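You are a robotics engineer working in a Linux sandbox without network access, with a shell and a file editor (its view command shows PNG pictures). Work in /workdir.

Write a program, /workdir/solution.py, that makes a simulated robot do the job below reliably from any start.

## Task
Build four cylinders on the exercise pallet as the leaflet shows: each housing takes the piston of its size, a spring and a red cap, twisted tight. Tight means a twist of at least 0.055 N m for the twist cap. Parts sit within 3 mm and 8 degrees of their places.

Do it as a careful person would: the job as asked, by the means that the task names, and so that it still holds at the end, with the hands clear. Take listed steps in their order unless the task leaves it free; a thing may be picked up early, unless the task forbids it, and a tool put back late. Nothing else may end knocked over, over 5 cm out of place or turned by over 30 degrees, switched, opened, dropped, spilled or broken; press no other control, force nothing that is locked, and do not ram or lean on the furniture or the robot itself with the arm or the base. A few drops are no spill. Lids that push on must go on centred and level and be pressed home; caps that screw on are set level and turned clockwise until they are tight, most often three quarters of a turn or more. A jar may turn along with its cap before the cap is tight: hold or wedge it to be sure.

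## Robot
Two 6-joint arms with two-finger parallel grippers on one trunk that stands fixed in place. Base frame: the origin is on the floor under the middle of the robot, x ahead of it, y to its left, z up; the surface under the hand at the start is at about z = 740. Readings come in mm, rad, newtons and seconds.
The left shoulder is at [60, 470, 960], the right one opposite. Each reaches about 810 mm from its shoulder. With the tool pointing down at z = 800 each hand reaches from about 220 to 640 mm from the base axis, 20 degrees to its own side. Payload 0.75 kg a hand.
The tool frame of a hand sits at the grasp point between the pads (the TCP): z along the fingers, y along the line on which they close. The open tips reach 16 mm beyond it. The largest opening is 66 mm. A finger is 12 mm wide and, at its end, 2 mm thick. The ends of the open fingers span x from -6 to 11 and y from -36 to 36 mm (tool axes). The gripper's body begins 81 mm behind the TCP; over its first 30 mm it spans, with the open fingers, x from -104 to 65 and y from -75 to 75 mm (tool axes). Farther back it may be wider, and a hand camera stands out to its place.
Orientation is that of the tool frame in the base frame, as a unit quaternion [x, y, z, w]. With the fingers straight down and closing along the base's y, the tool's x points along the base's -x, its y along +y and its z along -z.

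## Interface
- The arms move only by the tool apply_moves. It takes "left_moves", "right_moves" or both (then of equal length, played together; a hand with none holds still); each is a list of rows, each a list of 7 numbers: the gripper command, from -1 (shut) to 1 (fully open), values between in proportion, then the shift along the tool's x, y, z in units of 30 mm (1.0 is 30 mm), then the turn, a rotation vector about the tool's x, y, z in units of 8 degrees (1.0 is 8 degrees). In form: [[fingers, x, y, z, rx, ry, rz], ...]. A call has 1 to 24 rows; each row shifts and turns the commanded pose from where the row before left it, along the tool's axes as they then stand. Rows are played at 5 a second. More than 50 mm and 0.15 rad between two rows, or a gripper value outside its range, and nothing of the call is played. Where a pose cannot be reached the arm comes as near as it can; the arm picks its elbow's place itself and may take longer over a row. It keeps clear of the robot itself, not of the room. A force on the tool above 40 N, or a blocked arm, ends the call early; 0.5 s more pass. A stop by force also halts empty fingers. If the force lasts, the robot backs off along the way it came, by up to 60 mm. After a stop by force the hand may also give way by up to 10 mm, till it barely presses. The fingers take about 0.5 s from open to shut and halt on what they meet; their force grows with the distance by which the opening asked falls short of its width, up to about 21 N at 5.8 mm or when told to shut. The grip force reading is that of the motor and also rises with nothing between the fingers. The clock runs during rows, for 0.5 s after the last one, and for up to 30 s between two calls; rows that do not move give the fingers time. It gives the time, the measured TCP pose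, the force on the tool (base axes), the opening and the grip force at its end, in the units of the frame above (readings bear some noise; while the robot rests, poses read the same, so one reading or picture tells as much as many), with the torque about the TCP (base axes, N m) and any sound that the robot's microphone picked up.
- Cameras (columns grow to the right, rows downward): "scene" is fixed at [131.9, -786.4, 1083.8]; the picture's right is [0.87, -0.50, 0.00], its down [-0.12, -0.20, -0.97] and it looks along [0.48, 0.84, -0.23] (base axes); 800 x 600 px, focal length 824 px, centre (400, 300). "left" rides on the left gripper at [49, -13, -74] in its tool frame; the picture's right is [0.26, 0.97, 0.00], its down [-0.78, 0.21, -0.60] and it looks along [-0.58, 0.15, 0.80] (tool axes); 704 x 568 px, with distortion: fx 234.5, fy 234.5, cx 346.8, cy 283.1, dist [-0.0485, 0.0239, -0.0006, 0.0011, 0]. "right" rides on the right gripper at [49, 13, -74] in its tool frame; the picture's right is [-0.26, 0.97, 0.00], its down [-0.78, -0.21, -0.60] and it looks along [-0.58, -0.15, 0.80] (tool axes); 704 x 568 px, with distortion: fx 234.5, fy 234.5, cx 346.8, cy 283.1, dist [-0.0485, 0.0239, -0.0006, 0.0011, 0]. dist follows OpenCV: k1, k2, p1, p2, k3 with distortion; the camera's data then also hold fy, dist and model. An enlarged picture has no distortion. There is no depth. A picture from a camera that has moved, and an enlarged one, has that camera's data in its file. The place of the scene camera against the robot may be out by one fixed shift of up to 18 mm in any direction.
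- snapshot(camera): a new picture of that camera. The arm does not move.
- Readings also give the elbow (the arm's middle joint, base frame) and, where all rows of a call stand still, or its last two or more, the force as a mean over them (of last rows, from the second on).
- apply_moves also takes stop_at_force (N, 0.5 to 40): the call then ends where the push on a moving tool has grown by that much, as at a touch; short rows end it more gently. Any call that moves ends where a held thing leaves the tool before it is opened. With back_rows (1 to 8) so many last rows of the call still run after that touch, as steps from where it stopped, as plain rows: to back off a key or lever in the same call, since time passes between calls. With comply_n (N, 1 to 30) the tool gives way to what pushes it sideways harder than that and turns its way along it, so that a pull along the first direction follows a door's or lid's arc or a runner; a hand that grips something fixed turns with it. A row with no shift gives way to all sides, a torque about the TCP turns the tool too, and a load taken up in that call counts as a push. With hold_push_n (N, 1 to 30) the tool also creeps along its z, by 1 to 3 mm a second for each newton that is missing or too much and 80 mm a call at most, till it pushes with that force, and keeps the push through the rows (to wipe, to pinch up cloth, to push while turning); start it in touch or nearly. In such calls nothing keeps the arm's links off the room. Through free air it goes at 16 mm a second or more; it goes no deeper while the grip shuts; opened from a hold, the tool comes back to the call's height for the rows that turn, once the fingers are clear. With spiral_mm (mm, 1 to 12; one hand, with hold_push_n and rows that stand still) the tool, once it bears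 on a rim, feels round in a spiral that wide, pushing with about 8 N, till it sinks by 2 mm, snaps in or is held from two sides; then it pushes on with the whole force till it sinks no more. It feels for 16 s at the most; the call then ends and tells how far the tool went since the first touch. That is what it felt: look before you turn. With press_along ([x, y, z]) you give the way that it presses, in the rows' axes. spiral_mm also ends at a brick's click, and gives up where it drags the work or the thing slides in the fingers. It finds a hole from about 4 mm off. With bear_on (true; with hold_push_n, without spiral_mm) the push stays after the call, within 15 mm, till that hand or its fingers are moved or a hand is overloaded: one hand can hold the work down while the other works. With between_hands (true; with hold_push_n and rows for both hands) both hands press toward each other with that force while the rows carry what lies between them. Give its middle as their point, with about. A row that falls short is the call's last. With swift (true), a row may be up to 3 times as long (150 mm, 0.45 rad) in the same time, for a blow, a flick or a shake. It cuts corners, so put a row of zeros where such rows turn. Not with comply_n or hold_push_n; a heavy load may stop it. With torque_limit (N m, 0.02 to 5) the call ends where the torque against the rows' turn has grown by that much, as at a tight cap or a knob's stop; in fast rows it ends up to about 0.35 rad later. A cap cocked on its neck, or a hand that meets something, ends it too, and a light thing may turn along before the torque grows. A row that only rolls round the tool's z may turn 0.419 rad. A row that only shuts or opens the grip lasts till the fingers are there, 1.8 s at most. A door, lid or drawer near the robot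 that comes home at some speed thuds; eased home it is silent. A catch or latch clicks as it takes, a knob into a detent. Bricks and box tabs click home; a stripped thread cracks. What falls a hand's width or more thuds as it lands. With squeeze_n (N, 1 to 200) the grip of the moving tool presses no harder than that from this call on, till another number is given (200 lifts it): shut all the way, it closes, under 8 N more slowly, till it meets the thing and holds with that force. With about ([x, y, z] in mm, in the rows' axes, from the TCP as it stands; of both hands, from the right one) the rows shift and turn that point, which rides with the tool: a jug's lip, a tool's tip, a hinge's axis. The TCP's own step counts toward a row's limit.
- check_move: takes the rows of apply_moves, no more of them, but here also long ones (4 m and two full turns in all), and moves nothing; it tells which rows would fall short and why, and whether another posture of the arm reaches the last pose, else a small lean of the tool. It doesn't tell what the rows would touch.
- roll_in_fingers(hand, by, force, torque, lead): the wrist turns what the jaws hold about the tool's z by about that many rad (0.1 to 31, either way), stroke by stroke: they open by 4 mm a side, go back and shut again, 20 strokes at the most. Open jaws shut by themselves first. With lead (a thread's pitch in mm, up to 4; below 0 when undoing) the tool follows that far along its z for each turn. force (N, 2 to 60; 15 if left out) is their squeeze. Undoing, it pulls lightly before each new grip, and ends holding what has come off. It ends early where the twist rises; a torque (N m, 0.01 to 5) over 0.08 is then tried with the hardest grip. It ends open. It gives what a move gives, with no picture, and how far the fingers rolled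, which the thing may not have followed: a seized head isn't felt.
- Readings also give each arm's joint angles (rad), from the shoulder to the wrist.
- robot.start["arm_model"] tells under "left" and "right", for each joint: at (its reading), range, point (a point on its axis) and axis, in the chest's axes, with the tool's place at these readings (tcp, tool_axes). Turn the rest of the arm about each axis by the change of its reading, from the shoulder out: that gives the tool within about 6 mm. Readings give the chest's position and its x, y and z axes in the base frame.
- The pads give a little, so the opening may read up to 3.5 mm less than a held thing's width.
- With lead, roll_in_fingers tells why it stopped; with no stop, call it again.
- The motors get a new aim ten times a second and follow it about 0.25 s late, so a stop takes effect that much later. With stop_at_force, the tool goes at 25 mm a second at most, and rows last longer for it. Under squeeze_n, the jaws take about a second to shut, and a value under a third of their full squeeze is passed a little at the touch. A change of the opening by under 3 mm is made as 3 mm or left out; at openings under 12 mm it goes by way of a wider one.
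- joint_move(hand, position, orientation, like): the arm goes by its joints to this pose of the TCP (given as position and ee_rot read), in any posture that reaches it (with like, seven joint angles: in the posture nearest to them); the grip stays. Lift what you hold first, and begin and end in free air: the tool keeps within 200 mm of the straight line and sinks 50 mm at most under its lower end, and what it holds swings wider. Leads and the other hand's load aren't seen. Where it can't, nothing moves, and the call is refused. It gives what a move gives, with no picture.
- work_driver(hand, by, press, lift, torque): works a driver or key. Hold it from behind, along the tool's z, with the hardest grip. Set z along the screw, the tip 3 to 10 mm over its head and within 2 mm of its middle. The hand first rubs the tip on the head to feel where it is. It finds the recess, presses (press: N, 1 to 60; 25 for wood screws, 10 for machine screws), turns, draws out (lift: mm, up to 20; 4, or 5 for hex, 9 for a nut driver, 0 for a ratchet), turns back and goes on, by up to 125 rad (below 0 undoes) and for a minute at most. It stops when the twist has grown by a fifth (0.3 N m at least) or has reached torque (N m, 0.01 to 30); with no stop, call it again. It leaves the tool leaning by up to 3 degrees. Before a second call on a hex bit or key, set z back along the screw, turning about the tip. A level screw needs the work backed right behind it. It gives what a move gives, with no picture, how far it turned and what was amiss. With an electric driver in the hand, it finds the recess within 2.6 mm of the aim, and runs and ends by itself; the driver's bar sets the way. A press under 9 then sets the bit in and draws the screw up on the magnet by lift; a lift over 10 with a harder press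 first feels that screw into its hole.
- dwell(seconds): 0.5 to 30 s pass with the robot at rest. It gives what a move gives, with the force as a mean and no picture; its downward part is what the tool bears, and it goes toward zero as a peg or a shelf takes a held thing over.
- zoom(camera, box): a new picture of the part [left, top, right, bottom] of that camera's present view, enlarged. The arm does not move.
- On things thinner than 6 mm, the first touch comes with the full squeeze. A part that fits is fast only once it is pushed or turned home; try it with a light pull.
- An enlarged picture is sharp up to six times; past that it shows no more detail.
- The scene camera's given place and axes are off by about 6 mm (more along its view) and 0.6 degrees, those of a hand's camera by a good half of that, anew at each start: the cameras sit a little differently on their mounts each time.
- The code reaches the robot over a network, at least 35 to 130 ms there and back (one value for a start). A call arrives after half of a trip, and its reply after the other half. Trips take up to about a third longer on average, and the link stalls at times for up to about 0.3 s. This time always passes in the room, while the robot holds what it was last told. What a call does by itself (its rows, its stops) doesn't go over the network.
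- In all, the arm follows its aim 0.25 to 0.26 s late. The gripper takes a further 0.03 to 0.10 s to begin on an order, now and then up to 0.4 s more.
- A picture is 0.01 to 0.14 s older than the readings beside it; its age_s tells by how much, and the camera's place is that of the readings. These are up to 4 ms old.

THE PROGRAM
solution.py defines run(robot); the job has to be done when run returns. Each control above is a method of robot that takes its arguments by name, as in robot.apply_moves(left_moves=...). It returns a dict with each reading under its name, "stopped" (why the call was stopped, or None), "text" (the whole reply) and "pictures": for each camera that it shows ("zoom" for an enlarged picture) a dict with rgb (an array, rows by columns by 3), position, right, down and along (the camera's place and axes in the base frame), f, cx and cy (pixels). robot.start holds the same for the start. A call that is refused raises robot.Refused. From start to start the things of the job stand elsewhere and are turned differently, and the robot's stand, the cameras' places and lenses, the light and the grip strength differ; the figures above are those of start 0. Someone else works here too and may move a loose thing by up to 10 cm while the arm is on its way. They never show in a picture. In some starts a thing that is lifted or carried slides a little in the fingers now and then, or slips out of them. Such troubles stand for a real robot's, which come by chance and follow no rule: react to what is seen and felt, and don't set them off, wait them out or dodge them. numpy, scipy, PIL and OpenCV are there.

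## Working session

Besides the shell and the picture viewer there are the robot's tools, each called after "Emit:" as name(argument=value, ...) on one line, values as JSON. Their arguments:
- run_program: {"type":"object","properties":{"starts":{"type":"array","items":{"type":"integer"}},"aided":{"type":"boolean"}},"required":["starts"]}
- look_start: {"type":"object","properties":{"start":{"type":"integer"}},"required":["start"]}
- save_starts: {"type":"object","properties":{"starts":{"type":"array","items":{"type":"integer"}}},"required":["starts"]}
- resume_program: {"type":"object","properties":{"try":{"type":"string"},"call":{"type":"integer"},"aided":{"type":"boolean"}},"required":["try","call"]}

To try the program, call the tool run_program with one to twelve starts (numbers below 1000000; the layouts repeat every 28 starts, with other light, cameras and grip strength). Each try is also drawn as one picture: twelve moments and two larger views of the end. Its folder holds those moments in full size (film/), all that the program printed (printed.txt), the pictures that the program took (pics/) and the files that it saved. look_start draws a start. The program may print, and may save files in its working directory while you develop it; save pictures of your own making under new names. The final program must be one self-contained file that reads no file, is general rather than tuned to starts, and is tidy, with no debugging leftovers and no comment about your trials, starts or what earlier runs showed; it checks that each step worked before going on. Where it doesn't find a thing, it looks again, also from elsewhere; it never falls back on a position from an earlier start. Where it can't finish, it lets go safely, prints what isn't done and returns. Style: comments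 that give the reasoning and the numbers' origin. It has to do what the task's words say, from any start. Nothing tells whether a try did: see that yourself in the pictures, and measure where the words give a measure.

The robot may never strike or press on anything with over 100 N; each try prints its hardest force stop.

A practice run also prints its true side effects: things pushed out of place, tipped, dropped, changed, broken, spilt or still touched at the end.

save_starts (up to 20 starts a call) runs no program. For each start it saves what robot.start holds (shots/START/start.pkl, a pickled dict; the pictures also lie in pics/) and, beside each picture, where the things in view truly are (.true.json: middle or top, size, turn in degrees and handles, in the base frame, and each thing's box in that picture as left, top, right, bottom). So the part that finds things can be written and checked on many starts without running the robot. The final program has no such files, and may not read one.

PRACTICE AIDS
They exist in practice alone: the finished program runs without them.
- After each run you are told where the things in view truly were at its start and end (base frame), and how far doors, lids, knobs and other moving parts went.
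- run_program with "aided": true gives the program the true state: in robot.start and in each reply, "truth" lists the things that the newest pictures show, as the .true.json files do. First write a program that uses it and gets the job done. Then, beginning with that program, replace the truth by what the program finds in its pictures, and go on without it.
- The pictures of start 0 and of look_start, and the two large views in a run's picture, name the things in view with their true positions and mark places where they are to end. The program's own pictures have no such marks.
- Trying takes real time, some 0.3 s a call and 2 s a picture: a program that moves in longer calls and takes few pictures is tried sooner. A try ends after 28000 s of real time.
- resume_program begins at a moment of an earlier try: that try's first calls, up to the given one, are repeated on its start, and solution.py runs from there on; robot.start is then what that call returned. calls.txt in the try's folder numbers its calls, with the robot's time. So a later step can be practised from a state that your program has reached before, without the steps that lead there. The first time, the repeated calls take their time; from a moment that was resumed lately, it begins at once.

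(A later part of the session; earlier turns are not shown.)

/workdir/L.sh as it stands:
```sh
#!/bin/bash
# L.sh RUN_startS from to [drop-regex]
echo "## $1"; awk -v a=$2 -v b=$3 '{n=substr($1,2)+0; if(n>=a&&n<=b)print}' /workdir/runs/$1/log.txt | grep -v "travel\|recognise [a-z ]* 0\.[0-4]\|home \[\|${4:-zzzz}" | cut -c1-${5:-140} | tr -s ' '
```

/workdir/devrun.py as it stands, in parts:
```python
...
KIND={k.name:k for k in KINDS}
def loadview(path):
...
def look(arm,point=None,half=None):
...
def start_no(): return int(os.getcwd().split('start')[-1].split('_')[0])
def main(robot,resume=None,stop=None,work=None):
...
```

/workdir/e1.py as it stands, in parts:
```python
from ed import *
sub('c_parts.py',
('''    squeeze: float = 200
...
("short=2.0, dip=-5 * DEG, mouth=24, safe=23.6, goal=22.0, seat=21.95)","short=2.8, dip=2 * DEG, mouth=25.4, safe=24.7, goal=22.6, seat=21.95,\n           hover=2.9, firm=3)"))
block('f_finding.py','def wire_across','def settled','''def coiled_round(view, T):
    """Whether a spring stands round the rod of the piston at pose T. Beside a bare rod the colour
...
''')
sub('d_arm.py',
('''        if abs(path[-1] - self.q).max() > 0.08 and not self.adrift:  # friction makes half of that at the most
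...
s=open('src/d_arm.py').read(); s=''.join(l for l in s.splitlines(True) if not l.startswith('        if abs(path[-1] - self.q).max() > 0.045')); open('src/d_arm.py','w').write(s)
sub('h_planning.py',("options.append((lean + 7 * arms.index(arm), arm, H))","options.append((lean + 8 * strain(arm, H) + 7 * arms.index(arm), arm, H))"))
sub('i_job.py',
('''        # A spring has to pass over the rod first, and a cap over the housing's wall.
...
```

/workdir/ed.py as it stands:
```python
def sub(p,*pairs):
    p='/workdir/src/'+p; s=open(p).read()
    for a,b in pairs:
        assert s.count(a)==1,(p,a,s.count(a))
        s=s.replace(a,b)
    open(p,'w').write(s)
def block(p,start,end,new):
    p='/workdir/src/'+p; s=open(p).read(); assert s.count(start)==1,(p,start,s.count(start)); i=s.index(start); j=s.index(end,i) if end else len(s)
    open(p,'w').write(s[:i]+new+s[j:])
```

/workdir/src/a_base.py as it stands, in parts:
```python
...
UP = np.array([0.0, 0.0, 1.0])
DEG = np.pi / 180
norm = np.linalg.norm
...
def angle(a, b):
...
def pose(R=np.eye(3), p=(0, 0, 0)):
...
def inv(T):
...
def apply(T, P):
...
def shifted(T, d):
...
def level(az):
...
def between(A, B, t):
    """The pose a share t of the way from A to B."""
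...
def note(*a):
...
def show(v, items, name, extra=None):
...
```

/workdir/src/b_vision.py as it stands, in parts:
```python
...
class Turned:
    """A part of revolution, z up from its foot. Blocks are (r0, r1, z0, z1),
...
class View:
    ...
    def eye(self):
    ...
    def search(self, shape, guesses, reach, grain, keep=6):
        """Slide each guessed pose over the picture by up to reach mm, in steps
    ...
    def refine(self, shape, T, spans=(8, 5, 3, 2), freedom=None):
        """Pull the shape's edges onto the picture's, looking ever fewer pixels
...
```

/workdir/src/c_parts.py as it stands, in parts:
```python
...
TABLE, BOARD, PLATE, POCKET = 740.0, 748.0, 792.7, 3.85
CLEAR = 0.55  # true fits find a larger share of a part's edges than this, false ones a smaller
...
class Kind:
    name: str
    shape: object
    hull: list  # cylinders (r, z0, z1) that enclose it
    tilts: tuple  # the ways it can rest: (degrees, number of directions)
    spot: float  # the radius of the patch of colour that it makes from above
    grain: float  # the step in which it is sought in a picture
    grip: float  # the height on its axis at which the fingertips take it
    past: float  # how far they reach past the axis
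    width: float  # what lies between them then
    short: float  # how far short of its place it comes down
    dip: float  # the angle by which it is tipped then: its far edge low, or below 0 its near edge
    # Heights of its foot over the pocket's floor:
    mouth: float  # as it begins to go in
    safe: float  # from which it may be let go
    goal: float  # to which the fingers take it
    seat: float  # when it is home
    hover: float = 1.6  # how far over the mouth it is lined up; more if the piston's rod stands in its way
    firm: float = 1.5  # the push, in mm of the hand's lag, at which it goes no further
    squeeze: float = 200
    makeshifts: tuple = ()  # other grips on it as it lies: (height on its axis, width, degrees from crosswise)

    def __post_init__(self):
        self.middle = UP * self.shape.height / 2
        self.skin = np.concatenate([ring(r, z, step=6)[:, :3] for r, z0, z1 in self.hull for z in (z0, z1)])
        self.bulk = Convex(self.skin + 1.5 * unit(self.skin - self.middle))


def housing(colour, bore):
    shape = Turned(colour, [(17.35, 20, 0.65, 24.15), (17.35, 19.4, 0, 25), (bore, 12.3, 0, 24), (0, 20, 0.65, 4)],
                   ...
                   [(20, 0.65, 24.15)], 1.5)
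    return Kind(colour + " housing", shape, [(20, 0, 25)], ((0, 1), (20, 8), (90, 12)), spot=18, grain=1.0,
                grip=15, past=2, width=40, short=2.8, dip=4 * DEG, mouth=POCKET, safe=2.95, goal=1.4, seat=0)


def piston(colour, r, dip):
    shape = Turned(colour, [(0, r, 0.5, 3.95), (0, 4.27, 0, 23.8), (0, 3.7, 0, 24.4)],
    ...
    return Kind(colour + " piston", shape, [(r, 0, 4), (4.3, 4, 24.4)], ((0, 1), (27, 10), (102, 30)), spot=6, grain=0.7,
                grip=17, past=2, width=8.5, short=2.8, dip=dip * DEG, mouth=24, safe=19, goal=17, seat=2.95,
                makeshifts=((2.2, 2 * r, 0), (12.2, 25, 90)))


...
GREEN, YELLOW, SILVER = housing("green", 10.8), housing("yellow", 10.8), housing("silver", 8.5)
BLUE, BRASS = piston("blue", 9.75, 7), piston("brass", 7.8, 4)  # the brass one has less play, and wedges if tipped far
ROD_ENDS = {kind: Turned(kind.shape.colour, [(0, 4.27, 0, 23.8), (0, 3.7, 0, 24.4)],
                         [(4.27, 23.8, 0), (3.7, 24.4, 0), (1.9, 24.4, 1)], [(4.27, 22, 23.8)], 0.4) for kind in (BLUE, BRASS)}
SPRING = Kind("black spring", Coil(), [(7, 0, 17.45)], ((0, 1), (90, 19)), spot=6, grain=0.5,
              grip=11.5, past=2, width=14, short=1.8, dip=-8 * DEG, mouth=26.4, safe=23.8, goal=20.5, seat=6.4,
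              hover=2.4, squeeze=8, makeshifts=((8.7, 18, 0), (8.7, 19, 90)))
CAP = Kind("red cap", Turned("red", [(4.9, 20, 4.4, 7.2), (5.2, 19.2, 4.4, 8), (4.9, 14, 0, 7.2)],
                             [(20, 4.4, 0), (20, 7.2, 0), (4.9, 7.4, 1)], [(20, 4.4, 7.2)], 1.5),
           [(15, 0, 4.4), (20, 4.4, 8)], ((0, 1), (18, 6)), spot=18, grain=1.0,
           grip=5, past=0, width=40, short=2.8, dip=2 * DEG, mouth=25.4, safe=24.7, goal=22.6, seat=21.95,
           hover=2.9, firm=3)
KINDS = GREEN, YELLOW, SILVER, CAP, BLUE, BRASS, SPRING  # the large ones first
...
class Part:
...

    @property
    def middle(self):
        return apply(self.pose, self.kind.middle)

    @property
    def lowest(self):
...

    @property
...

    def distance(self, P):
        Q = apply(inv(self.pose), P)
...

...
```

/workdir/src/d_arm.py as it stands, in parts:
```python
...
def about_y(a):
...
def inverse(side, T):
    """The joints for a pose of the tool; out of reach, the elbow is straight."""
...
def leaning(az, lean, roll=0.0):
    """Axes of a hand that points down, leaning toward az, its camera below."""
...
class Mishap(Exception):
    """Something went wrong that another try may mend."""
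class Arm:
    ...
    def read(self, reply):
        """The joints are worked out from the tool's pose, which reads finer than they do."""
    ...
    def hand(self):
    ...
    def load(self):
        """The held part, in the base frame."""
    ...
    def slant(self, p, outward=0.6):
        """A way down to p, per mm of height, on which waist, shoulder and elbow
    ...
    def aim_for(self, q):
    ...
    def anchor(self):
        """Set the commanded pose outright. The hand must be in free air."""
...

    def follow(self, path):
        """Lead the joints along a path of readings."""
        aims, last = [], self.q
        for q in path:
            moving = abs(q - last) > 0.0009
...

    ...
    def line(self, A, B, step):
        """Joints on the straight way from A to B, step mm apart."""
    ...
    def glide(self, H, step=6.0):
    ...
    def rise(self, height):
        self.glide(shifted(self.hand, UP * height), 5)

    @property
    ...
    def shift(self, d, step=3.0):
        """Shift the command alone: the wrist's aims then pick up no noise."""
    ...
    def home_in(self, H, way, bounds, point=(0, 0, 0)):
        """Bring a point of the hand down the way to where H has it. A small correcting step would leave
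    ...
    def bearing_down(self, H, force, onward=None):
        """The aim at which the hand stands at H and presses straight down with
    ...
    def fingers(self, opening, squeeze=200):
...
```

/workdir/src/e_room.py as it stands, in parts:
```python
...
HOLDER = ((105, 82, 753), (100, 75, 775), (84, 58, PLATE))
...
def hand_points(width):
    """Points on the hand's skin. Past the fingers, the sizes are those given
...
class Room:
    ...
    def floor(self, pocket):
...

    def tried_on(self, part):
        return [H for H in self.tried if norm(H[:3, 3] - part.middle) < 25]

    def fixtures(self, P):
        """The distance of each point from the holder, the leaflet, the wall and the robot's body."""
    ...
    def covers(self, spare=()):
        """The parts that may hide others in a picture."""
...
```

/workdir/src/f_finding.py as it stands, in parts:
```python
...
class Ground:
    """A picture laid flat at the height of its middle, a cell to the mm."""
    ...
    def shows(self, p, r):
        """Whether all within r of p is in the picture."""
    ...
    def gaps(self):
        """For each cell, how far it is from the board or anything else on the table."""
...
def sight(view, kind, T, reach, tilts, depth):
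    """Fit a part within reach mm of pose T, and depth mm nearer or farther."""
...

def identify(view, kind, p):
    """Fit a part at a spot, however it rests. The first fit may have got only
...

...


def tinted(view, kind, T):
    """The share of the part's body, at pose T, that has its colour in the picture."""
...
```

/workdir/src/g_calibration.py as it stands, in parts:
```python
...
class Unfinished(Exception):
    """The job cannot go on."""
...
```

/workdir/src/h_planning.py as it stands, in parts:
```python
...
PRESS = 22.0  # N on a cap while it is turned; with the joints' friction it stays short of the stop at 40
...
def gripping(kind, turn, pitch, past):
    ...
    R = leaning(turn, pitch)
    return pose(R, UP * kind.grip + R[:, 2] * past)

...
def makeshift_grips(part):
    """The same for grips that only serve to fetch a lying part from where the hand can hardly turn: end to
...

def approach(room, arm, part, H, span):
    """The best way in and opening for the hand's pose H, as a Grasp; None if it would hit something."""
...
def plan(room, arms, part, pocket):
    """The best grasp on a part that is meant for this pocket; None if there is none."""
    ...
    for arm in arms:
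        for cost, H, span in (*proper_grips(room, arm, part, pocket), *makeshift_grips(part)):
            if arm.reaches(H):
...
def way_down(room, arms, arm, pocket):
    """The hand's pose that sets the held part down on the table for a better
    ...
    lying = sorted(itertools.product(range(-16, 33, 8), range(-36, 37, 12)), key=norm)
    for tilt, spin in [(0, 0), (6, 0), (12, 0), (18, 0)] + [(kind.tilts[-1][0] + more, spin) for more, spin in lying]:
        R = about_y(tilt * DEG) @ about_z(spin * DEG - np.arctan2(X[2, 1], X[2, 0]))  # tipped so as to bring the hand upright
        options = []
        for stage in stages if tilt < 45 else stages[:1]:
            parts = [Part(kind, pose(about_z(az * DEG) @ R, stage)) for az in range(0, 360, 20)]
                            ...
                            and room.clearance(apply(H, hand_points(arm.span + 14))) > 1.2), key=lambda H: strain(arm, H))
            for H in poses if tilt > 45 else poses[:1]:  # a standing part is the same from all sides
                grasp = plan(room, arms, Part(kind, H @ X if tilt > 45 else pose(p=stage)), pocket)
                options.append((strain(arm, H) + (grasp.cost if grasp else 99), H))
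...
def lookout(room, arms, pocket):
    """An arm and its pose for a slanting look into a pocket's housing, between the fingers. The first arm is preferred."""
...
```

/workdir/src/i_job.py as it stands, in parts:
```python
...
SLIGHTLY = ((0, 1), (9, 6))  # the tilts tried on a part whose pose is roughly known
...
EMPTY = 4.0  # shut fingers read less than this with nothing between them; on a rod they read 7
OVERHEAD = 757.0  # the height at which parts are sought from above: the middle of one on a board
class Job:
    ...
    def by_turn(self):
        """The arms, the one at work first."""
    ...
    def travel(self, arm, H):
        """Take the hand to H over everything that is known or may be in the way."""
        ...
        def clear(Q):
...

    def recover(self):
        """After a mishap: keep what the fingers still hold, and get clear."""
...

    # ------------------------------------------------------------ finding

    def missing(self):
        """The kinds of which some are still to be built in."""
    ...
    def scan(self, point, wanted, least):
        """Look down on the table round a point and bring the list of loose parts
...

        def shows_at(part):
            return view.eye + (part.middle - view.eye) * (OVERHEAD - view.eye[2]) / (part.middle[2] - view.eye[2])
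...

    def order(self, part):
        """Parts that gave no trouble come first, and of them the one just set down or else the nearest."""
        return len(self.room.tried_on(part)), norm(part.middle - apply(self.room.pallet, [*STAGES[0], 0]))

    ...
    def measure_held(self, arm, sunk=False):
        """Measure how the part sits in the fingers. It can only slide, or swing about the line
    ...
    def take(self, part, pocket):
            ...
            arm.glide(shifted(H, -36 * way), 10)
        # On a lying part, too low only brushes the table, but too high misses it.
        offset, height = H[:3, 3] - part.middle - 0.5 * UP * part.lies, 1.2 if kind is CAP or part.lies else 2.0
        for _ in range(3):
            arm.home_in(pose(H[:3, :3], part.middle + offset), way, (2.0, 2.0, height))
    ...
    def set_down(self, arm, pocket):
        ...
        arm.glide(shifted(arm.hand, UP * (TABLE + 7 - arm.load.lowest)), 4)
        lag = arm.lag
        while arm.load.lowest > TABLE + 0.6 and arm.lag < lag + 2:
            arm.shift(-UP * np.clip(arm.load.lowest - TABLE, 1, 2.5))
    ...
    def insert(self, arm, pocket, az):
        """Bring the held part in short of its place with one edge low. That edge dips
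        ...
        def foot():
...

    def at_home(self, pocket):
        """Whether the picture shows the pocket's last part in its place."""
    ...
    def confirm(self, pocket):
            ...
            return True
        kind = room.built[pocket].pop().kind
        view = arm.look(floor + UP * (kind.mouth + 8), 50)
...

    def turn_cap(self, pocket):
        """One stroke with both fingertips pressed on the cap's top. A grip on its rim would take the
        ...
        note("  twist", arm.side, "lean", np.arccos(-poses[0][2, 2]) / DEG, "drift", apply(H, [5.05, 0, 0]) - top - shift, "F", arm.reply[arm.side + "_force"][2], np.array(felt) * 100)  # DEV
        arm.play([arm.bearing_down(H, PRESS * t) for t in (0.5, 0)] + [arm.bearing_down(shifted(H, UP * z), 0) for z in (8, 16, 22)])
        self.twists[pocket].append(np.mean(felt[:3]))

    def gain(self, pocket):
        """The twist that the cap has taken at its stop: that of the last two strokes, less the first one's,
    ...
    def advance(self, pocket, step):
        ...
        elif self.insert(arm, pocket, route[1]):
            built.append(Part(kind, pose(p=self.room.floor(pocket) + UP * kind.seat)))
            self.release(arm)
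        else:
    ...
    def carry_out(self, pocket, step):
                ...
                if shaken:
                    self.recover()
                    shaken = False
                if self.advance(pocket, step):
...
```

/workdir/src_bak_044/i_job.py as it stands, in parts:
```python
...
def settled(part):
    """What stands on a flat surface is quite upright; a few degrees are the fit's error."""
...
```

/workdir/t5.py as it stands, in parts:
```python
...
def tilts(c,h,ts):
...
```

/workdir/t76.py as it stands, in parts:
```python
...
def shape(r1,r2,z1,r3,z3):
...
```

```bash
cd /workdir && cat > e2.py <<'EOF'
from ed import *
# 1 rise
sub('d_arm.py',
('''    def follow(self, path):
        """Lead the joints along a path of readings."""
        aims, last = [], self.q
''','''    def follow(self, path, first=()):
        """Lead the joints along a path of readings, after playing the aims first."""
        aims, last = [*first], self.q
'''),
('''        self.glide(shifted(self.hand, UP * height), 5)
''','''        """Go up, the shoulder first. Its band is the widest: till its aim
        has crossed that, the other joints would only drag the hand sideways."""
        now = inverse(self.side, self.aim)
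        self.follow(self.line(shifted(self.hand, 12 * UP), shifted(self.hand, height * UP), 5),
                    [self.aim_for(now - [0, a, 0, 0, 0, 0]) for a in (0.015, 0.03, 0.042, 0.054)])
'''))
sub('c_parts.py',
('''    firm: float = 1.5  # the push, in mm of the hand's lag, at which it goes no further
''','''    beyond: float = 1.5  # how far past its place it is led while it rests on the mouth
    firm: float = 1.5  # the push, in mm of the hand's lag, at which it goes no further
    aside: float = 0.0  # how far a leaning hand keeps its lower corners back, for a thin part
'''),
('safe=19, goal=17,','safe=19, goal=14.5,'),
('hover=2.4, squeeze=8,','hover=2.4, beyond=0, squeeze=8,'),
('grip=5, past=0, width=40','grip=4.5, past=0, width=40'),
('hover=2.9, firm=3)','hover=2.9, beyond=1, firm=2.2, aside=2.3)'))
sub('h_planning.py',
('return pose(R, UP * kind.grip + R[:, 2] * past)','return pose(R, UP * kind.grip + R @ [-kind.aside * np.sin(pitch), 0, past])'))
# 6 lowering
block('i_job.py','        lag = arm.lag\n        for _ in range(16):','    def at_home','''        lag, heights = arm.lag, []
        for _ in range(16):
            (x, y, z), push = foot(), arm.lag - lag
            heights.append(z)
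            note("    lower", foot(), "push", push)  # DEV
            resting = push > 1.3 and kind.mouth - drop - 0.3 < z < entry[2] - 1.3
            onward = resting and x < kind.beyond - 0.5
            if z < kind.goal + 0.4 or push > 5 or (z < kind.safe and push > kind.firm and not onward):
                break
            down = 0.3 if onward else np.clip(z - kind.goal, 1, 2)
            out = kind.beyond - x if resting else -x if z < kind.mouth + drop - 0.5 else 0
            arm.shift(axes @ [np.clip(out, 0.15 * down, 1.5), np.clip(-y - 0.3, 0, 0.6), -down])
        risen = max(0, foot()[2] - min(heights))  # once it is in, a push against the wall tips it up again
        self.measure_held(arm, sunk=kind.mouth - kind.safe > 2)
        note("  down", foot(), "spare", kind.safe - foot()[2] + risen, "tilt", arm.load.pose[:2, 2] @ axes[:2, :2] / DEG)  # DEV
        return foot()[2] - risen < kind.safe and norm(foot()[:2]) < 4

''')
EOF
python3 e2.py && ./L.sh 054_start274 600 720 "housing \|lower" | head -90; ./L.sh 054_start275 470 530 "housing \|lower" | head -50
```

```text
## 054_start274
#602 TRUE housing[465 69] t0 z[789 814] cap[465 69] t2 z[811 821] yaw 24 REL 353
#602 held 0.72 slid [-0. 0. 0.] swung 0.31 pitch 34.26 w 38.20 y 0.09
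#602 down [-0.2 -0.1 21.8] spare 2.90 tilt [1.8 0.3]
#606 TRUE housing[465 69] t0 z[789 814] cap[465 69] t0 z[811 819] yaw 24 REL 353
#606 seated? red cap True 0.84 [ 1.1 -0.6 -0. ] tilt 0.33
#613 twist right lean 35.00 drift [-0.2 -1.9 -1. ] F 23.10 [ 2.8 0.6 1.2 10.5]
#616 TRUE housing[466 69] t0 z[789 814] cap[466 69] t0 z[810 818] yaw 22 REL 308
#616 seated? red cap True 0.84 [ 1.4 -0.3 -0.2] tilt 0.36
#623 twist right lean 35.00 drift [ 4.5 -3.2 -1.1] F 22.80 [16.5 13.8 10.2 9.2]
#626 TRUE housing[465 68] t0 z[789 814] cap[465 68] t0 z[810 818] yaw 12 REL 308
#626 seated? red cap True 0.85 [ 0.8 -1. -0.3] tilt 0.39
#633 twist right lean 35.00 drift [ 4.4 -3.1 -1.1] F 23.10 [12. 9.8 7. 3.6]
#634 GAIN 10.02 3
#635 TRUE housing[465 69] t0 z[789 814] cap[465 69] t0 z[810 818] yaw 1 REL 308
#635 seated? red cap True 0.81 [1.1 0.4 0.1] tilt 0.33
#635 ===== 3 near right t 884 real 1481
#638 recognise red cap 0.83 [ 631.9 -335. 762. ] tilt 0.68 low 757.85 tint 1.00
#638 grasp right cost 0.10 lean 20.00 pitch 20.00 way [ 0.5 0.3 -1. ] span 40 open 56
#640 watch red cap 0.88 moved [-0.2 0.4 0.4] tilt 0.23 low 758.38
#644 watch red cap 0.86 moved [-0. 0.3 0.2] tilt 0.38 low 758.56
#645 shut miss [-1.8 -0.3 0.7] w 38.00
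#647 STOPPED stopped in row 9 (right hand): the held thing left the tool; the commanded pose is now the measured one
#647 MISHAP stopped in row 9 (right hand): the held thing left the tool; the commanded pose is now the measured one
#652 recognise red cap 0.83 [ 594.1 -211.3 752.3] tilt 0.80 low 748.10 tint 1.00
#655 recognise red cap 0.79 [ 594.3 -210.9 751.7] tilt 1.30 low 747.39 tint 1.00
#655 grasp right cost 0.13 lean 20.00 pitch 20.00 way [ 0.5 0.4 -1. ] span 40 open 56
#657 watch red cap 0.88 moved [-0.6 -0.2 0.9] tilt 0.34 low 748.49
#661 watch red cap 0.86 moved [0.1 0.4 0.1] tilt 0.44 low 748.59
#662 shut miss [-0.7 -1.6 -0.1] w 38.20
#665 held 0.75 slid [-1.5 0.1 -0.6] swung 0.78 pitch 20.06 w 38.20 y 0.16
#666 TRUE housing[465 1] t0 z[789 814] cap[460 -15] t2 z[840 850] yaw 101 REL 229
#667 STOPPED stopped in row 4 (right hand): the held thing left the tool; the commanded pose is now the measured one
#667 MISHAP stopped in row 4 (right hand): the held thing left the tool; the commanded pose is now the measured one
#674 recognise red cap 0.86 [391.1 -74.1 742. ] tilt 4.76 low 736.77 tint 1.00
#677 recognise red cap 0.79 [391.2 -74. 741.8] tilt 4.12 low 736.69 tint 1.00
#677 grasp left cost 7.53 lean 20.00 pitch 20.00 way [ 0.5 -0.4 -1. ] span 40 open 56
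#680 watch red cap 0.67 moved [-0.7 -0.1 -2.1] tilt 0.15 low 735.58
#684 watch red cap 0.57 moved [ 0.3 -0.4 0.2] tilt 0.68 low 735.61
#685 shut miss [1.6 0.6 0.2] w 38.80
#688 held 0.40 slid [-0.7 0.5 -2.9] swung 5.46 pitch 23.75 w 38.80 y 0.15
#689 TRUE housing[465 1] t0 z[789 814] cap[450 14] t178 z[839 849] yaw 101 REL 30
#696 TRUE housing[465 1] t0 z[789 814] cap[465 0] t178 z[815 825] yaw 101 REL 29
#696 held 0.45 slid [-0.6 0.4 -3.3] swung 4.90 pitch 24.00 w 38.80 y 0.14
#696 down [ 0.5 -0.1 22.9] spare 1.79 tilt [2. 0.]
#700 TRUE housing[465 1] t0 z[789 814] cap[465 -1] t175 z[813 826] yaw 101 REL 30
#700 seated? red cap False 0.62 [ 1. -1.1 0.9] tilt 5.15
#702 TRUE housing[465 1] t0 z[789 814] cap[465 -1] t175 z[813 826] yaw 101 REL 30
#702 seated? red cap False 0.66 [ 1. -1.2 1.2] tilt 5.41
#703 TRUE housing[465 1] t0 z[789 814] cap[465 -1] t175 z[813 826] yaw 101 REL 30
#703 astray 0.67 [ 1. -1.2 23. ] tilt 5.31
#703 grasp right cost 0.35 lean 25.31 pitch 20.00 way [ 0.2 0.6 -1. ] span 40 open 56
#706 TRUE housing[465 1] t0 z[789 814] cap[465 -1] t175 z[813 826] yaw 101 REL 30
#706 watch red cap 0.68 moved [0.3 0.5 0.3] tilt 5.29 low 810.76
#709 TRUE housing[465 1] t0 z[789 814] cap[465 -1] t175 z[813 826] yaw 101 REL 30
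#709 watch red cap 0.58 moved [-0.1 0.1 -0.1] tilt 5.88 low 810.49
#710 shut miss [-0.3 -0.1 -0.7] w 38.40
#713 held 0.38 slid [-1.5 -0.2 -0.2] swung 1.34 pitch 20.77 w 38.40 y -0.19
#714 TRUE housing[465 1] t0 z[789 814] cap[458 -15] t177 z[842 852] yaw 101 REL 14
## 054_start275
#472 recognise red cap 0.84 [ 608.8 -130.5 761. ] tilt 0.42 low 756.86 tint 1.00
#472 grasp right cost 12.15 lean 25.00 pitch 25.00 way [ 0.4 0.5 -1. ] span 40 open 56
#474 watch red cap 0.82 moved [-0.4 0.8 0.4] tilt 0.44 low 757.28
#477 watch red cap 0.80 moved [-0.3 0.5 0.3] tilt 0.41 low 757.59
#478 shut miss [ 1.8 -1.4 0.4] w 38.40
#480 STOPPED stopped in row 13 (right hand): the held thing left the tool; the commanded pose is now the measured one
#480 MISHAP stopped in row 13 (right hand): the held thing left the tool; the commanded pose is now the measured one
#485 recognise red cap 0.72 [ 607.8 -200.9 760.9] tilt 1.40 low 756.50 tint 1.00
#485 grasp right cost 12.10 lean 20.00 pitch 20.00 way [ 0.5 0.4 -1. ] span 40 open 56
#487 watch red cap 0.80 moved [-0.2 0.6 0.3] tilt 0.28 low 757.13
#490 watch red cap 0.80 moved [-0.4 0.3 0.1] tilt 0.36 low 757.20
#491 shut miss [1.4 1.3 0.7] w 38.60
#494 held 0.72 slid [-0.7 0.3 0. ] swung 1.05 pitch 20.07 w 38.60 y 0.24
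#499 set down 0.85 tilt 0.66
#504 recognise red cap 0.87 [362.5 33.7 744.4] tilt 0.33 low 740.34 tint 1.00
#505 recognise red cap 0.79 [346.5 -35. 744.2] tilt 2.33 low 739.57 tint 1.00
#505 grasp left cost 2.88 lean 25.00 pitch 25.00 way [ 0.5 -0.4 -1. ] span 40 open 56
#508 watch red cap 0.90 moved [-0.6 -0.1 0.7] tilt 0.39 low 740.78
#511 watch red cap 0.88 moved [-0.1 -0.2 0. ] tilt 0.37 low 740.82
#512 shut miss [ 0.1 0.5 -0.1] w 38.20
#515 held 0.74 slid [-3.2 -0.1 1.1] swung 1.19 pitch 24.56 w 38.20 y -0.23
#516 TRUE housing[576 68] t0 z[789 814] cap[562 73] t2 z[837 847] yaw 152 REL 202
#524 TRUE housing[576 69] t1 z[789 814] cap[576 69] t1 z[811 819] yaw 152 REL 202
#524 held 0.81 slid [-0.3 -0. -0.1] swung 2.29 pitch 22.28 w 38.20 y -0.24
#524 down [ 0.2 0.4 22.9] spare 1.82 tilt [-0. 0.4]
#528 TRUE housing[576 69] t0 z[789 814] cap[576 69] t0 z[811 819] yaw 152 REL 202
#528 seated? red cap True 0.85 [-0.2 0.1 -0.1] tilt 0.46
```

```bash
cd /workdir && cat > e3.py <<'EOF'
from ed import *
sub('c_parts.py',
('''    makeshifts: tuple = ()''','''    odds: float = 1.0  # what a fit upside down is worth: a bare disc fits anything round, many rings only themselves
    rights: int = 18  # the tilt in degrees from which it still falls onto its foot
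    makeshifts: tuple = ()'''),
('((0, 1), (20, 8), (90, 12)), spot=18','((0, 1), (180, 1), (20, 8), (90, 12)), spot=18'),
('goal=1.4, seat=0)','goal=1.4, seat=0, odds=0.7)'),
('''                makeshifts=((2.2,''','''                odds=0, makeshifts=((2.2,'''),
('''[(4.9, 20, 4.4, 7.2), (5.2, 19.2, 4.4, 8), (4.9, 14, 0, 7.2)],
                             [(20, 4.4, 0), (20, 7.2, 0), (4.9, 7.4, 1)], [(20, 4.4, 7.2)], 1.5),
           [(15, 0, 4.4), (20, 4.4, 8)], ((0, 1), (18, 6)), spot=18''',
'''[(4.9, 20, 4.4, 7.2), (5.2, 19.2, 4.4, 8), (13.2, 14.6, -0.3, 7.2), (4.9, 7.5, 2.2, 7.2)],
                             [(20, 4.4, 0), (20, 7.2, 0), (4.9, 7.4, 1), (14.6, -0.3, 0), (13.2, -0.3, 0), (7.5, 2.2, 0), (4.9, 2.2, 0)],
                             [(20, 4.4, 7.2)], 1.5),
           [(15, 0, 4.4), (20, 4.4, 8)], ((0, 1), (180, 1), (18, 6)), spot=18'''),
('firm=2.2, aside=2.3)','firm=2.2, aside=2.3, odds=1.5, rights=84)'),
('''    def distance(self, P):''','''    @property
    def flipped(self):
        return self.pose[2, 2] < -0.7 and self.kind is not SPRING

    def distance(self, P):'''))
block('f_finding.py','def identify(','def tinted','''def likeliest(kind, fits):
    return max(fits, key=lambda fit: fit[0] * (kind.odds if Part(kind, fit[1]).flipped else 1))


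def identify(view, kind, p):
    """Fit a part at a spot, however it rests. The first fit may have got only
    the widest part of its outline right, so tilts round that one are tried too."""
    first = likeliest(kind, [sight(view, kind, pose(p=p - kind.middle), 10, [tilt], 7) for tilt in kind.tilts])
    if kind is SPRING or first[0] < 0.25:
        return first
    return likeliest(kind, [first, sight(view, kind, first[1], 5, ((0, 1), (6, 6), (12, 12), (18, 18)), 3)])


''')
EOF
python3 e3.py && cat > t77.py <<'EOF'
# upright caps / housings: old fit vs new model, and flipped false fits
from dv import *
import random
random.seed(1)
OLD=Turned("red", [(4.9, 20, 4.4, 7.2), (5.2, 19.2, 4.4, 8), (4.9, 14, 0, 7.2)],[(20, 4.4, 0), (20, 7.2, 0), (4.9, 7.4, 1)], [(20, 4.4, 7.2)], 1.5)
for tag in sys.argv[1:]:
    F=glob.glob('runs/054_*/x*_%s.npz'%tag); random.shuffle(F); n={}
    for f in F:
        if sum(n.values())>=(70 if tag=='rec' else 24): break
        d=np.load(f); items=pickle.loads(d['rest'].tobytes())[1]
        name=items[0][0]
        if not(name=='red cap' or (tag=='rec' and 'housing' in name)) or n.get(name,0)>=25: continue
        v,items,_=loadview(f); k=KIND[name]; T=items[0][1]
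        s0=v.refine(OLD if k is CAP else k.shape,T,(2,))[0]
        if s0<.5: continue
        n[name]=n.get(name,0)+1
        s1=v.refine(k.shape,T,(2,))[0]
        out=''
        if tag=='rec':
            p=apply(T,k.middle); p=v.eye+(p-v.eye)*(757-v.eye[2])/(p[2]-v.eye[2])
            s2,T2=sight(v,k,pose(p=p-k.middle),10,[(180,1)],7); out='flip %.2f worth %.2f'%(s2,s2*k.odds)
        print(tag,f[9:23],name[:6],'t%d'%(angle(T[:3,2],UP)/DEG),'%.2f %.2f'%(s0,s1),out,'!!!' if out and s2*k.odds>s1-.1 else '')
EOF
OMP_NUM_THREADS=1 python3 t77.py rec | sort -k3,3 | awk '{printf "%s %s %s %s %s %s %s| ", substr($3,1,1),$4,$5,$6,$7,$9,$11; if ($NF=="!!!") printf "<<%s>> ",$2; if(NR%4==0)print ""}' & OMP_NUM_THREADS=1 python3 t77.py held seated watch > /tmp/o.txt; wait; echo; awk '{printf "%s %s/%s| ", substr($1,1,1),$6,$7}' /tmp/o.txt
```

```text
g t0 0.75 0.75 flip worth | g t17 0.70 0.70 flip worth | g t17 0.68 0.68 flip worth | g t15 0.73 0.73 flip worth | 
g t21 0.76 0.76 flip worth | g t1 0.72 0.72 flip worth | g t0 0.71 0.71 flip worth | g t20 0.82 0.82 flip worth | 
g t0 0.72 0.72 flip worth | g t0 0.73 0.73 flip worth | g t0 0.72 0.72 flip worth | g t0 0.71 0.71 flip worth | 
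g t0 0.75 0.75 flip worth | g t0 0.70 0.70 flip worth | g t0 0.68 0.68 flip worth | g t16 0.81 0.81 flip worth | 
g t0 0.73 0.73 flip worth | g t0 0.71 0.71 flip worth | g t0 0.74 0.74 flip worth | g t0 0.68 0.68 flip worth | 
g t16 0.78 0.78 flip worth | g t19 0.86 0.86 flip worth | g t0 0.78 0.78 flip worth | g t0 0.77 0.77 flip worth | 
r ca t0 0.87 0.81 0.38 0.56| r ca t0 0.84 0.83 0.42 0.63| r ca t1 0.84 0.82 0.47 0.71| r ca t0 0.86 0.82 0.37 0.56| 
r ca t0 0.86 0.81 0.36 0.54| r ca t0 0.81 0.82 0.41 0.61| r ca t0 0.81 0.80 0.39 0.58| r ca t0 0.84 0.79 0.36 0.53| 
r ca t0 0.87 0.82 0.36 0.54| r ca t0 0.86 0.79 0.36 0.53| r ca t0 0.86 0.82 0.39 0.58| r ca t0 0.84 0.78 0.35 0.53| 
r ca t1 0.78 0.80 0.43 0.64| r ca t0 0.84 0.78 0.36 0.54| r ca t0 0.85 0.79 0.37 0.55| r ca t0 0.84 0.83 0.39 0.59| 
r ca t0 0.87 0.83 0.37 0.56| r ca t3 0.81 0.82 0.45 0.67| r ca t0 0.83 0.79 0.38 0.57| r ca t0 0.83 0.82 0.42 0.63| 
r ca t0 0.84 0.78 0.36 0.53| r ca t0 0.83 0.78 0.35 0.52| r ca t1 0.71 0.70 0.39 0.59| r ca t2 0.75 0.78 0.41 0.61| 
r ca t1 0.74 0.73 0.40 0.60| s t15 0.76 0.76 flip worth | s t15 0.78 0.78 flip worth | s t0 0.78 0.78 flip worth | 
s t18 0.76 0.76 flip worth | s t18 0.71 0.71 flip worth | s t17 0.74 0.74 flip worth | s t0 0.83 0.83 flip worth | 
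s t17 0.68 0.68 flip worth !!!| <<start266/x0038>> s t0 0.82 0.82 flip worth | s t0 0.87 0.87 flip worth | y t0 0.82 0.82 flip worth | 
y t0 0.81 0.81 flip worth | y t0 0.80 0.80 flip worth | y t0 0.82 0.82 flip worth | y t0 0.84 0.84 flip worth | 
y t0 0.81 0.81 flip worth | y t0 0.79 0.79 flip worth | y t0 0.81 0.81 flip worth | y t0 0.84 0.84 flip worth | 
y t0 0.80 0.80 flip worth | y t0 0.82 0.82 flip worth | 
h 0.75/0.71| h 0.72/0.71| h 0.77/0.78| h 0.75/0.74| h 0.76/0.73| h 0.69/0.70| h 0.73/0.73| h 0.61/0.61| h 0.72/0.72| h 0.71/0.71| h 0.77/0.72| h 0.73/0.72| h 0.82/0.77| h 0.77/0.76| h 0.72/0.74| h 0.81/0.75| h 0.74/0.73| h 0.70/0.70| h 0.71/0.72| h 0.73/0.72| h 0.73/0.71| h 0.72/0.74| h 0.72/0.73| h 0.69/0.70| s 0.77/0.75| s 0.85/0.81| s 0.80/0.76| s 0.78/0.73| s 0.88/0.81| s 0.79/0.73| s 0.81/0.75| s 0.88/0.82| s 0.86/0.80| s 0.81/0.76| s 0.73/0.68| s 0.84/0.78| s 0.81/0.75| s 0.75/0.72| s 0.84/0.79| s 0.86/0.80| s 0.83/0.80| s 0.88/0.83| s 0.85/0.80| s 0.82/0.77| s 0.81/0.78| s 0.83/0.76| s 0.83/0.77| s 0.85/0.80| w 0.84/0.84| w 0.80/0.75| w 0.80/0.79| w 0.86/0.79| w 0.68/0.66| w 0.83/0.77| w 0.83/0.77| w 0.80/0.75| w 0.81/0.79| w 0.78/0.79| w 0.79/0.75| w 0.86/0.80| w 0.67/0.65| w 0.80/0.79| w 0.83/0.77| w 0.83/0.80| w 0.85/0.84| w 0.80/0.75| w 0.87/0.83| w 0.86/0.80| w 0.64/0.61| w 0.88/0.88| w 0.80/0.76| w 0.82/0.77| 
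```

```bash
cd /workdir && python3 - <<'EOF'
from ed import *
sub('c_parts.py',(', (7.5, 2.2, 0), (4.9, 2.2, 0)],',', (7.5, 2.2, 0)],'),('odds=1.5','odds=1.35'))
EOF
OMP_NUM_THREADS=1 python3 t77.py rec > /tmp/o.txt &
cat > t78.py <<'EOF'
from dv import *
for n,t in((674,'rec'),(677,'rec'),(680,'watch'),(684,'watch'),(703,'astray'),(706,'watch')):
    v,items,_=loadview('runs/054_start274/x%04d_%s.npz'%(n,t)); T=items[0][1]
    p=apply(T,CAP.middle)
    if t=='rec': p=v.eye+(p-v.eye)*(757-v.eye[2])/(p[2]-v.eye[2])
    s,T2=identify(v,CAP,p); print(n,'%.2f'%s,'tilt %.0f'%(angle(T2[:3,2],UP)/DEG),'low %.1f'%Part(CAP,T2).lowest,'tint %.2f'%tinted(v,CAP,T2))
EOF
OMP_NUM_THREADS=1 python3 t78.py; wait; python3 - <<'EOF'
import re,collections
D=collections.defaultdict(list)
for l in open('/tmp/o.txt'):
    m=re.search(r'x\d+ (.).* t(\d+) ([\d.]+) ([\d.]+) flip ([\d.]+) worth ([\d.]+)',l); D[m[1]].append(f'{m[3][1:]}/{m[4][1:]}:{m[5][1:]}')
for k in D: print(k,' '.join(D[k]))
EOF
```

```text
674 0.86 tilt 179 low 740.3 tint 1.00
677 0.82 tilt 179 low 739.9 tint 1.00
680 0.76 tilt 180 low 739.2 tint 1.00
684 0.75 tilt 180 low 739.3 tint 1.00
703 0.82 tilt 175 low 813.7 tint 1.00
706 0.82 tilt 175 low 814.1 tint 1.00
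g .73/.73:.81 .71/.71:.65 .77/.77:.72 .81/.81:.54 .76/.76:.62 .86/.86:.82 .70/.70:.64 .78/.78:.70 .75/.75:.68 .72/.72:.69 .70/.70:.61 .78/.78:.58 .68/.68:.43 .74/.74:.72 .82/.82:.78 .68/.68:.63 .73/.73:.65 .73/.73:.71 .72/.72:.65 .71/.71:.63 .75/.75:.67 .68/.68:.63 .71/.71:.67 .72/.72:.66
r .78/.78:.37 .71/.71:.34 .83/.83:.37 .81/.81:.35 .84/.84:.37 .84/.84:.30 .84/.84:.30 .86/.86:.38 .84/.84:.30 .74/.74:.35 .86/.86:.30 .83/.83:.37 .85/.85:.29 .84/.84:.42 .75/.75:.37 .87/.87:.30 .81/.81:.31 .87/.87:.38 .84/.84:.28 .83/.83:.30 .86/.86:.38 .84/.84:.38 .87/.87:.31 .86/.86:.31 .81/.81:.35
s .87/.87:.89 .78/.78:.88 .82/.82:.85 .68/.68:.91 .83/.83:.87 .74/.74:.75 .71/.71:.87 .76/.76:.76 .78/.78:.87 .76/.76:.87
y .82/.82:.82 .80/.80:.86 .81/.81:.85 .82/.82:.85 .81/.81:.84 .80/.80:.85 .84/.84:.82 .84/.84:.85 .82/.82:.88 .81/.81:.86 .79/.79:.87
```

```bash
cd /workdir && cat > e4.py <<'EOF'
from ed import *
sub('c_parts.py',('odds=0.7','odds=0.6'))
sub('h_planning.py',
('''def approach(room''','''def overturning_grips(part):
    """The same for a part that stands on its head. The hand leans as far as it can, so that it
    can turn the part by a right angle. The fingertips' lower corners are just past the part's axis."""
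    for az, lean in itertools.product(range(0, 360, 15), (-48, -45, -42, 42, 45, 48) if part.flipped else ()):
        R, ahead = leaning(az * DEG, lean * DEG), np.sign(lean)
        corner = np.array([*part.middle[:2], part.lowest + 2.2]) + 0.5 * ahead * level(az * DEG)
        yield 26 + (48 - abs(lean)) / 2, pose(R, corner - 5.05 * ahead * R[:, 0]), part.kind.width


def approach(room'''),
('*makeshift_grips(part)):','*makeshift_grips(part), *overturning_grips(part)):'),
('''    for tilt, spin in [(0, 0), (6, 0), (12, 0), (18, 0)] + [(kind.tilts[-1][0] + more, spin) for more, spin in lying]:
''','''    standing = [(tilt, 0) for tilt in range(0, kind.rights + 1, 6)]
    for tilt, spin in standing + [(kind.tilts[-1][0] + more, spin) for more, spin in lying]:
        stands = tilt <= kind.rights
'''),
('stages if tilt < 45 else','stages if stands else'),
('for H in poses if tilt > 45 else poses[:1]:','for H in poses[:1] if stands else poses:'),
('Part(kind, H @ X if tilt > 45 else pose(p=stage))','Part(kind, pose(p=stage) if stands else H @ X)'))

block('i_job.py','    def recover(self):','    # ------------------------------------------------------------ finding','''    def recover(self, pocket=None):
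        """After a mishap: keep what the fingers still hold, and get clear. A part lost over
        its pocket may have fallen into place, so it is then checked like one set in."""
        arm = self.arm
        if arm.held and (arm.width < EMPTY or "left the tool" in str(arm.reply["stopped"])):
            lost, arm.held = arm.load, None
            self.last_seen[lost.kind] = lost.middle
            if pocket and norm((lost.middle - self.room.floor(pocket))[:2]) < 35:
                self.room.build_in(pocket, lost.kind)
        if arm.held is None:
            arm.fingers(max(arm.opening, arm.width + 12))
        if arm.hand[2, 3] < 860:
            with suppress(Mishap):  # a joint may be at its end
                arm.rise(30)
        if arm.adrift:
            arm.anchor()

''')
sub('e_room.py',('''    def tried_on(''','''    def build_in(self, pocket, kind):
        self.built[pocket].append(Part(kind, pose(p=self.floor(pocket) + UP * kind.seat)))

    def tried_on('''))
block('i_job.py','        def shows_at(part):','    def order(self','''        def at_height(p, z):
            return view.eye + (p - view.eye) * (z - view.eye[2]) / (p[2] - view.eye[2])

        def makes(part, p):
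            return norm(p - at_height(part.middle, OVERHEAD)) < 10

        for kind in [kind for kind in KINDS if kind in self.missing()]:
            spots = ground.spots(kind)
            old = [part for part in room.loose if part.kind is kind and ground.shows(at_height(part.middle, OVERHEAD), kind.spot + 10)]
            for part in old:
                if not any(makes(part, p) for _, p in spots) or (kind is wanted and norm((part.middle - point)[:2]) < 40):
                    room.loose.remove(part)  # gone, or about to be taken and so measured anew
            for score, p in spots:
                view.covers = [(part.kind.bulk, part.pose) for part in room.parts if part.kind.spot >= kind.spot]
                if any(part.kind is kind and makes(part, p) for part in room.loose) or not view.shows(p[None])[0]:
                    continue
                looks = [eye for k, q, eye in self.blanks if k is kind and norm(p - q) < 8]
                blank = len(looks) > 2 or any(norm(eye - view.eye) < 45 for eye in looks)
                # Only a part that has strayed can lie on the pallet, or on one of the holder's steps.
                strayed = kind is wanted and kind in self.last_seen and norm((p - self.last_seen[kind])[:2]) < 150
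                steps = [at_height(p, top + 8) for _, _, top in HOLDER[:0:-1]]
                place = next((q for q in steps if room.fixtures(q[None]) < 9), p)
                # Many things look like a spring from afar, so unwanted ones count only where they may be in the way.
                worth = score > least if kind is wanted else score > 0.6 and (kind is not SPRING or norm(p - point) < 60)
                if any(makes(part, p) for part in old) or (not blank and (strayed or (worth and room.fixtures(p[None]) > 4))):
                    part = self.recognise(arm, kind, place)
                    if part:  # a piece of it may have been taken for a smaller part before
                        room.loose = [other for other in room.loose if part.distance(other.middle[None]) > 0] + [part]
                        found.append(part)
                    else:
                        self.blanks.append((kind, p, view.eye))
        return [part for part in found if part.kind is wanted and part in room.loose]

    def recognise(self, arm, kind, p):
        """The part that makes a spot at p, if an enlarged picture bears it out."""
        view = arm.look(p, 58)
        view.covers += self.room.covers()
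        score, T = identify(view, kind, p)
        part = Part(kind, T)
        note("  recognise", kind.name, score, part.middle, "tilt", angle(T[:3, 2], UP) / DEG, "low", part.lowest, "tint", tinted(view, kind, T))  # DEV
        show(view, [(kind.shape, T)], "rec")  # DEV
        sunk = part.lowest < TABLE - 12 or self.room.fixtures(part.middle[None]) < -3
        if score < CLEAR or tinted(view, kind, T) < 0.6 or sunk or part.lowest > p[2] + 11:
            return None
        view.covers.append((kind.bulk, T))
        settled(part, view.eye, 0)
        part.gaps = Ground(view, np.array([*part.middle[:2], BOARD]), 45).gaps()
        return part

    def seek(self, kind):
        """A loose part of this kind, just measured."""
        room = self.room

        def around(p):  # it has been moved by 100 mm at the most, or has rolled
            return [p + [x, y, 0] for x, y in ((0, 0), (-80, 0), (0, 70), (0, -70), (70, 0))]

        def known():
            return sorted((part for part in room.loose if part.kind is kind), key=self.order)

        if kind in self.last_seen and not any(part.lowest > HOLDER[1][2] for part in known()):
            self.scan(self.last_seen[kind], kind, 0.6)  # it must not lie about unseen
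        side = -1 if kind in (SPRING, CAP) else 1  # where its board is
        grid = [(x, side * y) for y in (220, 370, -220, -370, 480, -480) for x in (-50, 110)]
        grid += [(-170, y) for y in (0, 180, -180, 360, -360)] + [(140, 0)]
        for least in (0.6, 0.3):
            places = [apply(room.pallet, [x, y, 0]) for x, y in grid]
            if kind in self.last_seen:
                places = around(self.last_seen[kind]) + sorted(places, key=lambda p: norm(p - self.last_seen[kind]))
            for _ in range(50):
                first = next(iter(known()), None)
                if first and first.lowest > PLATE - 10:  # it has only just been found on the pallet
                    return first
                if not first and not places:
                    break
                point = first.middle if first else places.pop(0)
                for part in self.scan(point, kind, least):
                    if norm((part.middle - point)[:2]) < 40:
                        return part
                if first:
                    note("  GONE", kind.name, point)  # DEV
                    room.loose = [part for part in room.loose if part is not first]
                    self.last_seen[kind] = point
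                    places = around(point) + places
            self.blanks = []
        raise Unfinished(f"no {kind.name} was found")

''')
sub('i_job.py',
('''        """Parts that gave no trouble come first, and of them the one just set down or else the nearest."""
        return len(self.room.tried_on(part)), norm(''','''        """A part on the pallet comes first; then those that gave no trouble, and of them the one just set down or else the nearest."""
        return part.lowest < PLATE - 10, len(self.room.tried_on(part)), norm('''),
('''        # On a lying part, too low only brushes the table, but too high misses it.
        offset, height = H[:3, 3] - part.middle - 0.5 * UP * part.lies, 1.2 if kind is CAP or part.lies else 2.0
''','''        # Too low only brushes the table, but too high misses a lying part, or the rim of a cap on its head.
        lower, height = (3.5, 2.3) if part.flipped else (0.5, 1.2) if part.lies else (0, 1.2 if kind is CAP else 2.0)
        offset = H[:3, 3] - part.middle - lower * UP
'''),
('''            built.append(Part(kind, pose(p=self.room.floor(pocket) + UP * kind.seat)))
''','''            self.room.build_in(pocket, kind)
'''),
('''                    self.recover()
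                    shaken''','''                    self.recover(pocket)
                    shaken'''),
('''        arm.play([arm.bearing_down(H, PRESS * t) for t in (0.5, 0)] + [arm.bearing_down(shifted(H, UP * z), 0) for z in (8, 16, 22)])
        self.twists[pocket].append(np.mean(felt[:3]))
''','''        self.twists[pocket].append(np.mean(felt[:3]))
        arm.play([arm.bearing_down(H, PRESS * t) for t in (0.5, 0)] + [arm.bearing_down(shifted(H, UP * z), 0) for z in (8, 16, 22)])
'''))
block('i_job.py','        kind = room.built[pocket].pop().kind','    def turn_cap','''        kind = room.built[pocket][-1].kind
        view = arm.look(floor + UP * (kind.mouth + 8), 50)
        view.covers += room.covers(room.built[pocket][-1:])
        score, T = likeliest(kind, [sight(view, kind, pose(p=floor + UP * z), 14, [tilt], 5)
                                    for tilt in SLIGHTLY + kind.tilts[1:] for z in (kind.mouth, (kind.mouth + kind.seat) / 2)])
        note(" astray", score, T[:3, 3] - floor, "tilt", angle(T[:3, 2], UP) / DEG)  # DEV
        show(view, [(kind.shape, T)], "astray")  # DEV
        seen = score > CLEAR - 0.1
        if seen and kind in ROD_ENDS and norm(T[:3, 3] - floor) < kind.safe and self.misses < 6:
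            self.misses += 1
            self.press_in(pocket, Part(kind, T))
            return False
        room.built[pocket].pop()
        if seen:
            room.loose.append(Part(kind, T))
        else:
            self.last_seen[kind] = floor
        return False

    def press_in(self, pocket, piston):
        """Push a piston that has wedged in its bore home, with the shut fingertips on the end of its rod."""
        arm, H = lookout(self.room, self.by_turn(), pocket)
        ends = [apply(part.pose, UP * piston.kind.shape.height) for part in (piston, self.room.built[pocket][-1])]
        A, B = (pose(H[:3, :3], end - H[:3, :3] @ [4, 0, 0]) for end in ends)
        way, arm.opening = arm.slant(ends[0]), 3
        self.travel(arm, shifted(A, -25 * way))
        arm.home_in(shifted(A, 3 * UP), way, (1.5, 1.5, 2))
        arm.play([arm.bearing_down(between(A, B, t), 7 * t, B) for t in (*np.arange(0, 1, 0.15), 1, 1)])
        note("  pressed", arm.hand[:3, 3] - B[:3, 3], "F", arm.reply[arm.side + "_force"][2])  # DEV
        arm.play([arm.bearing_down(shifted(B, UP * z), 0) for z in (0, 8, 16, 22)])
        arm.opening = 40
        arm.rise(20)

''')
EOF
python3 e4.py && cat >> devrun.py <<'EOF'
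# ---- chaos: drop the held part somewhere on its way, to practise the recovery
CHAOS={'p':0,'left':0,'kinds':None,'rng':None}
_play=Arm.play
def play(arm,aims,**o):
    C=CHAOS
    if arm.held and C['left']>0 and len(aims)>6 and (C['kinds'] is None or arm.held.kind.name.split()[-1] in C['kinds']) and C['rng'].random()<C['p']:
        C['left']-=1; k=int(C['rng'].integers(4,len(aims)))
        _play(arm,aims[:k],**o); op=arm.opening
        note('CHAOS drop',arm.held.kind.name,arm.load.middle)
        arm.opening=min(66,arm.span+10); _play(arm,[arm.aim]*3); arm.opening=op; _play(arm,[arm.aim]*4)
        arm.reply['stopped']='chaos: the held thing left the tool'
        raise Mishap(arm.reply['stopped'])
    return _play(arm,aims,**o)
Arm.play=play
def chaos(p,left,kinds=None,seed=0):
    CHAOS.update(p=p,left=left,kinds=kinds,rng=np.random.default_rng(start_no()+seed)); BUDGET[0]=300
EOF
python3 -c "import devrun" && ./go.sh 054_start271 1_far_left "1 far right"; python3 - <<'EOF'
from devrun import *
# geometry check of the overturning grips and the way down
job=load('054_start274/ck_3_near_right.pkl'); room=job.room; room.loose=[]
for kind in (CAP,GREEN):
  for p in ([391,-74],[600,-300],[680,200],[450,200],[640,35]):
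    T=pose(about_y(np.pi),[*p,TABLE+kind.shape.height]); part=Part(kind,T)
    t=time.process_time(); g=plan(room,job.arms,part,'near right')
    if g is None: print(kind.name,p,None); continue
    H=g.hand; arm=g.arm; arm.held=Part(kind,inv(H)@T); arm.span=g.span
    low=apply(H,hand_points(56))[:,2].min()-TABLE
    W=way_down(room,job.arms,arm,'near right')
    print(kind.name,p,arm.side,'cost %.1f lean %.0f low %.1f'%(g.cost,np.arccos(-H[2,2])/DEG,low),'down',None if W is None else 'tilt %.0f lean %.0f'%(angle((W@arm.held.pose)[:3,2],UP)/DEG,np.arccos(-W[2,2])/DEG),'%.1fs'%(time.process_time()-t)); arm.held=None
EOF
```

```text
#149 ===== 1 far left t 226 real 414
red cap [391, -74] right cost 32.4 lean 48 low 2.2 down tilt 78 lean 54 10.1s
red cap [600, -300] right cost 32.7 lean 48 low 2.2 down tilt 78 lean 54 9.3s
red cap [680, 200] left cost 33.1 lean 48 low 2.2 down tilt 84 lean 48 9.2s
red cap [450, 200] left cost 32.1 lean 48 low 2.2 down tilt 78 lean 54 10.1s
red cap [640, 35] None
green housing [391, -74] right cost 33.2 lean 48 low 2.2 down tilt 90 lean 42 3.7s
green housing [600, -300] right cost 33.3 lean 48 low 2.2 down tilt 90 lean 42 2.6s
green housing [680, 200] left cost 33.1 lean 48 low 2.2 down tilt 90 lean 42 2.6s
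green housing [450, 200] left cost 32.5 lean 48 low 2.2 down tilt 90 lean 42 3.4s
green housing [640, 35] None
```

```bash
cd /workdir && cat > x2.py <<'EOF'
from devrun import *
def sync(job,side):
    for a in job.arms: a.read(a.robot.start)
    arm=job.arm=[a for a in job.arms if a.side==side][0]
    arm.aim=arm.aim_for(arm.q+arm.sag); arm.opening=arm.width; arm.anchor()
def work(job):
    sync(job,'left')
    job.room.loose=[p for p in job.room.loose if p.kind is not BRASS]; job.room.build_in('far left',BRASS)
    job.carry_out('far left',1); job.carry_out('far right',1)
EOF
cat > solution.py <<'EOF'
import sys; sys.path.insert(0,'/workdir')
import devrun,x2
def run(robot): devrun.main(robot,resume='054_start271/ck_1_far_left.pkl',work=x2.work)
EOF
sed -n 178,184p runs/054_start271/calls.txt | cut -c1-100
```

```text
178 260.5 s zoom
179 261.9 s apply_moves
180 262.0 s zoom
181 262.2 s zoom
182 262.5 s zoom
183 265.0 s apply_moves
184 267.2 s apply_moves
```

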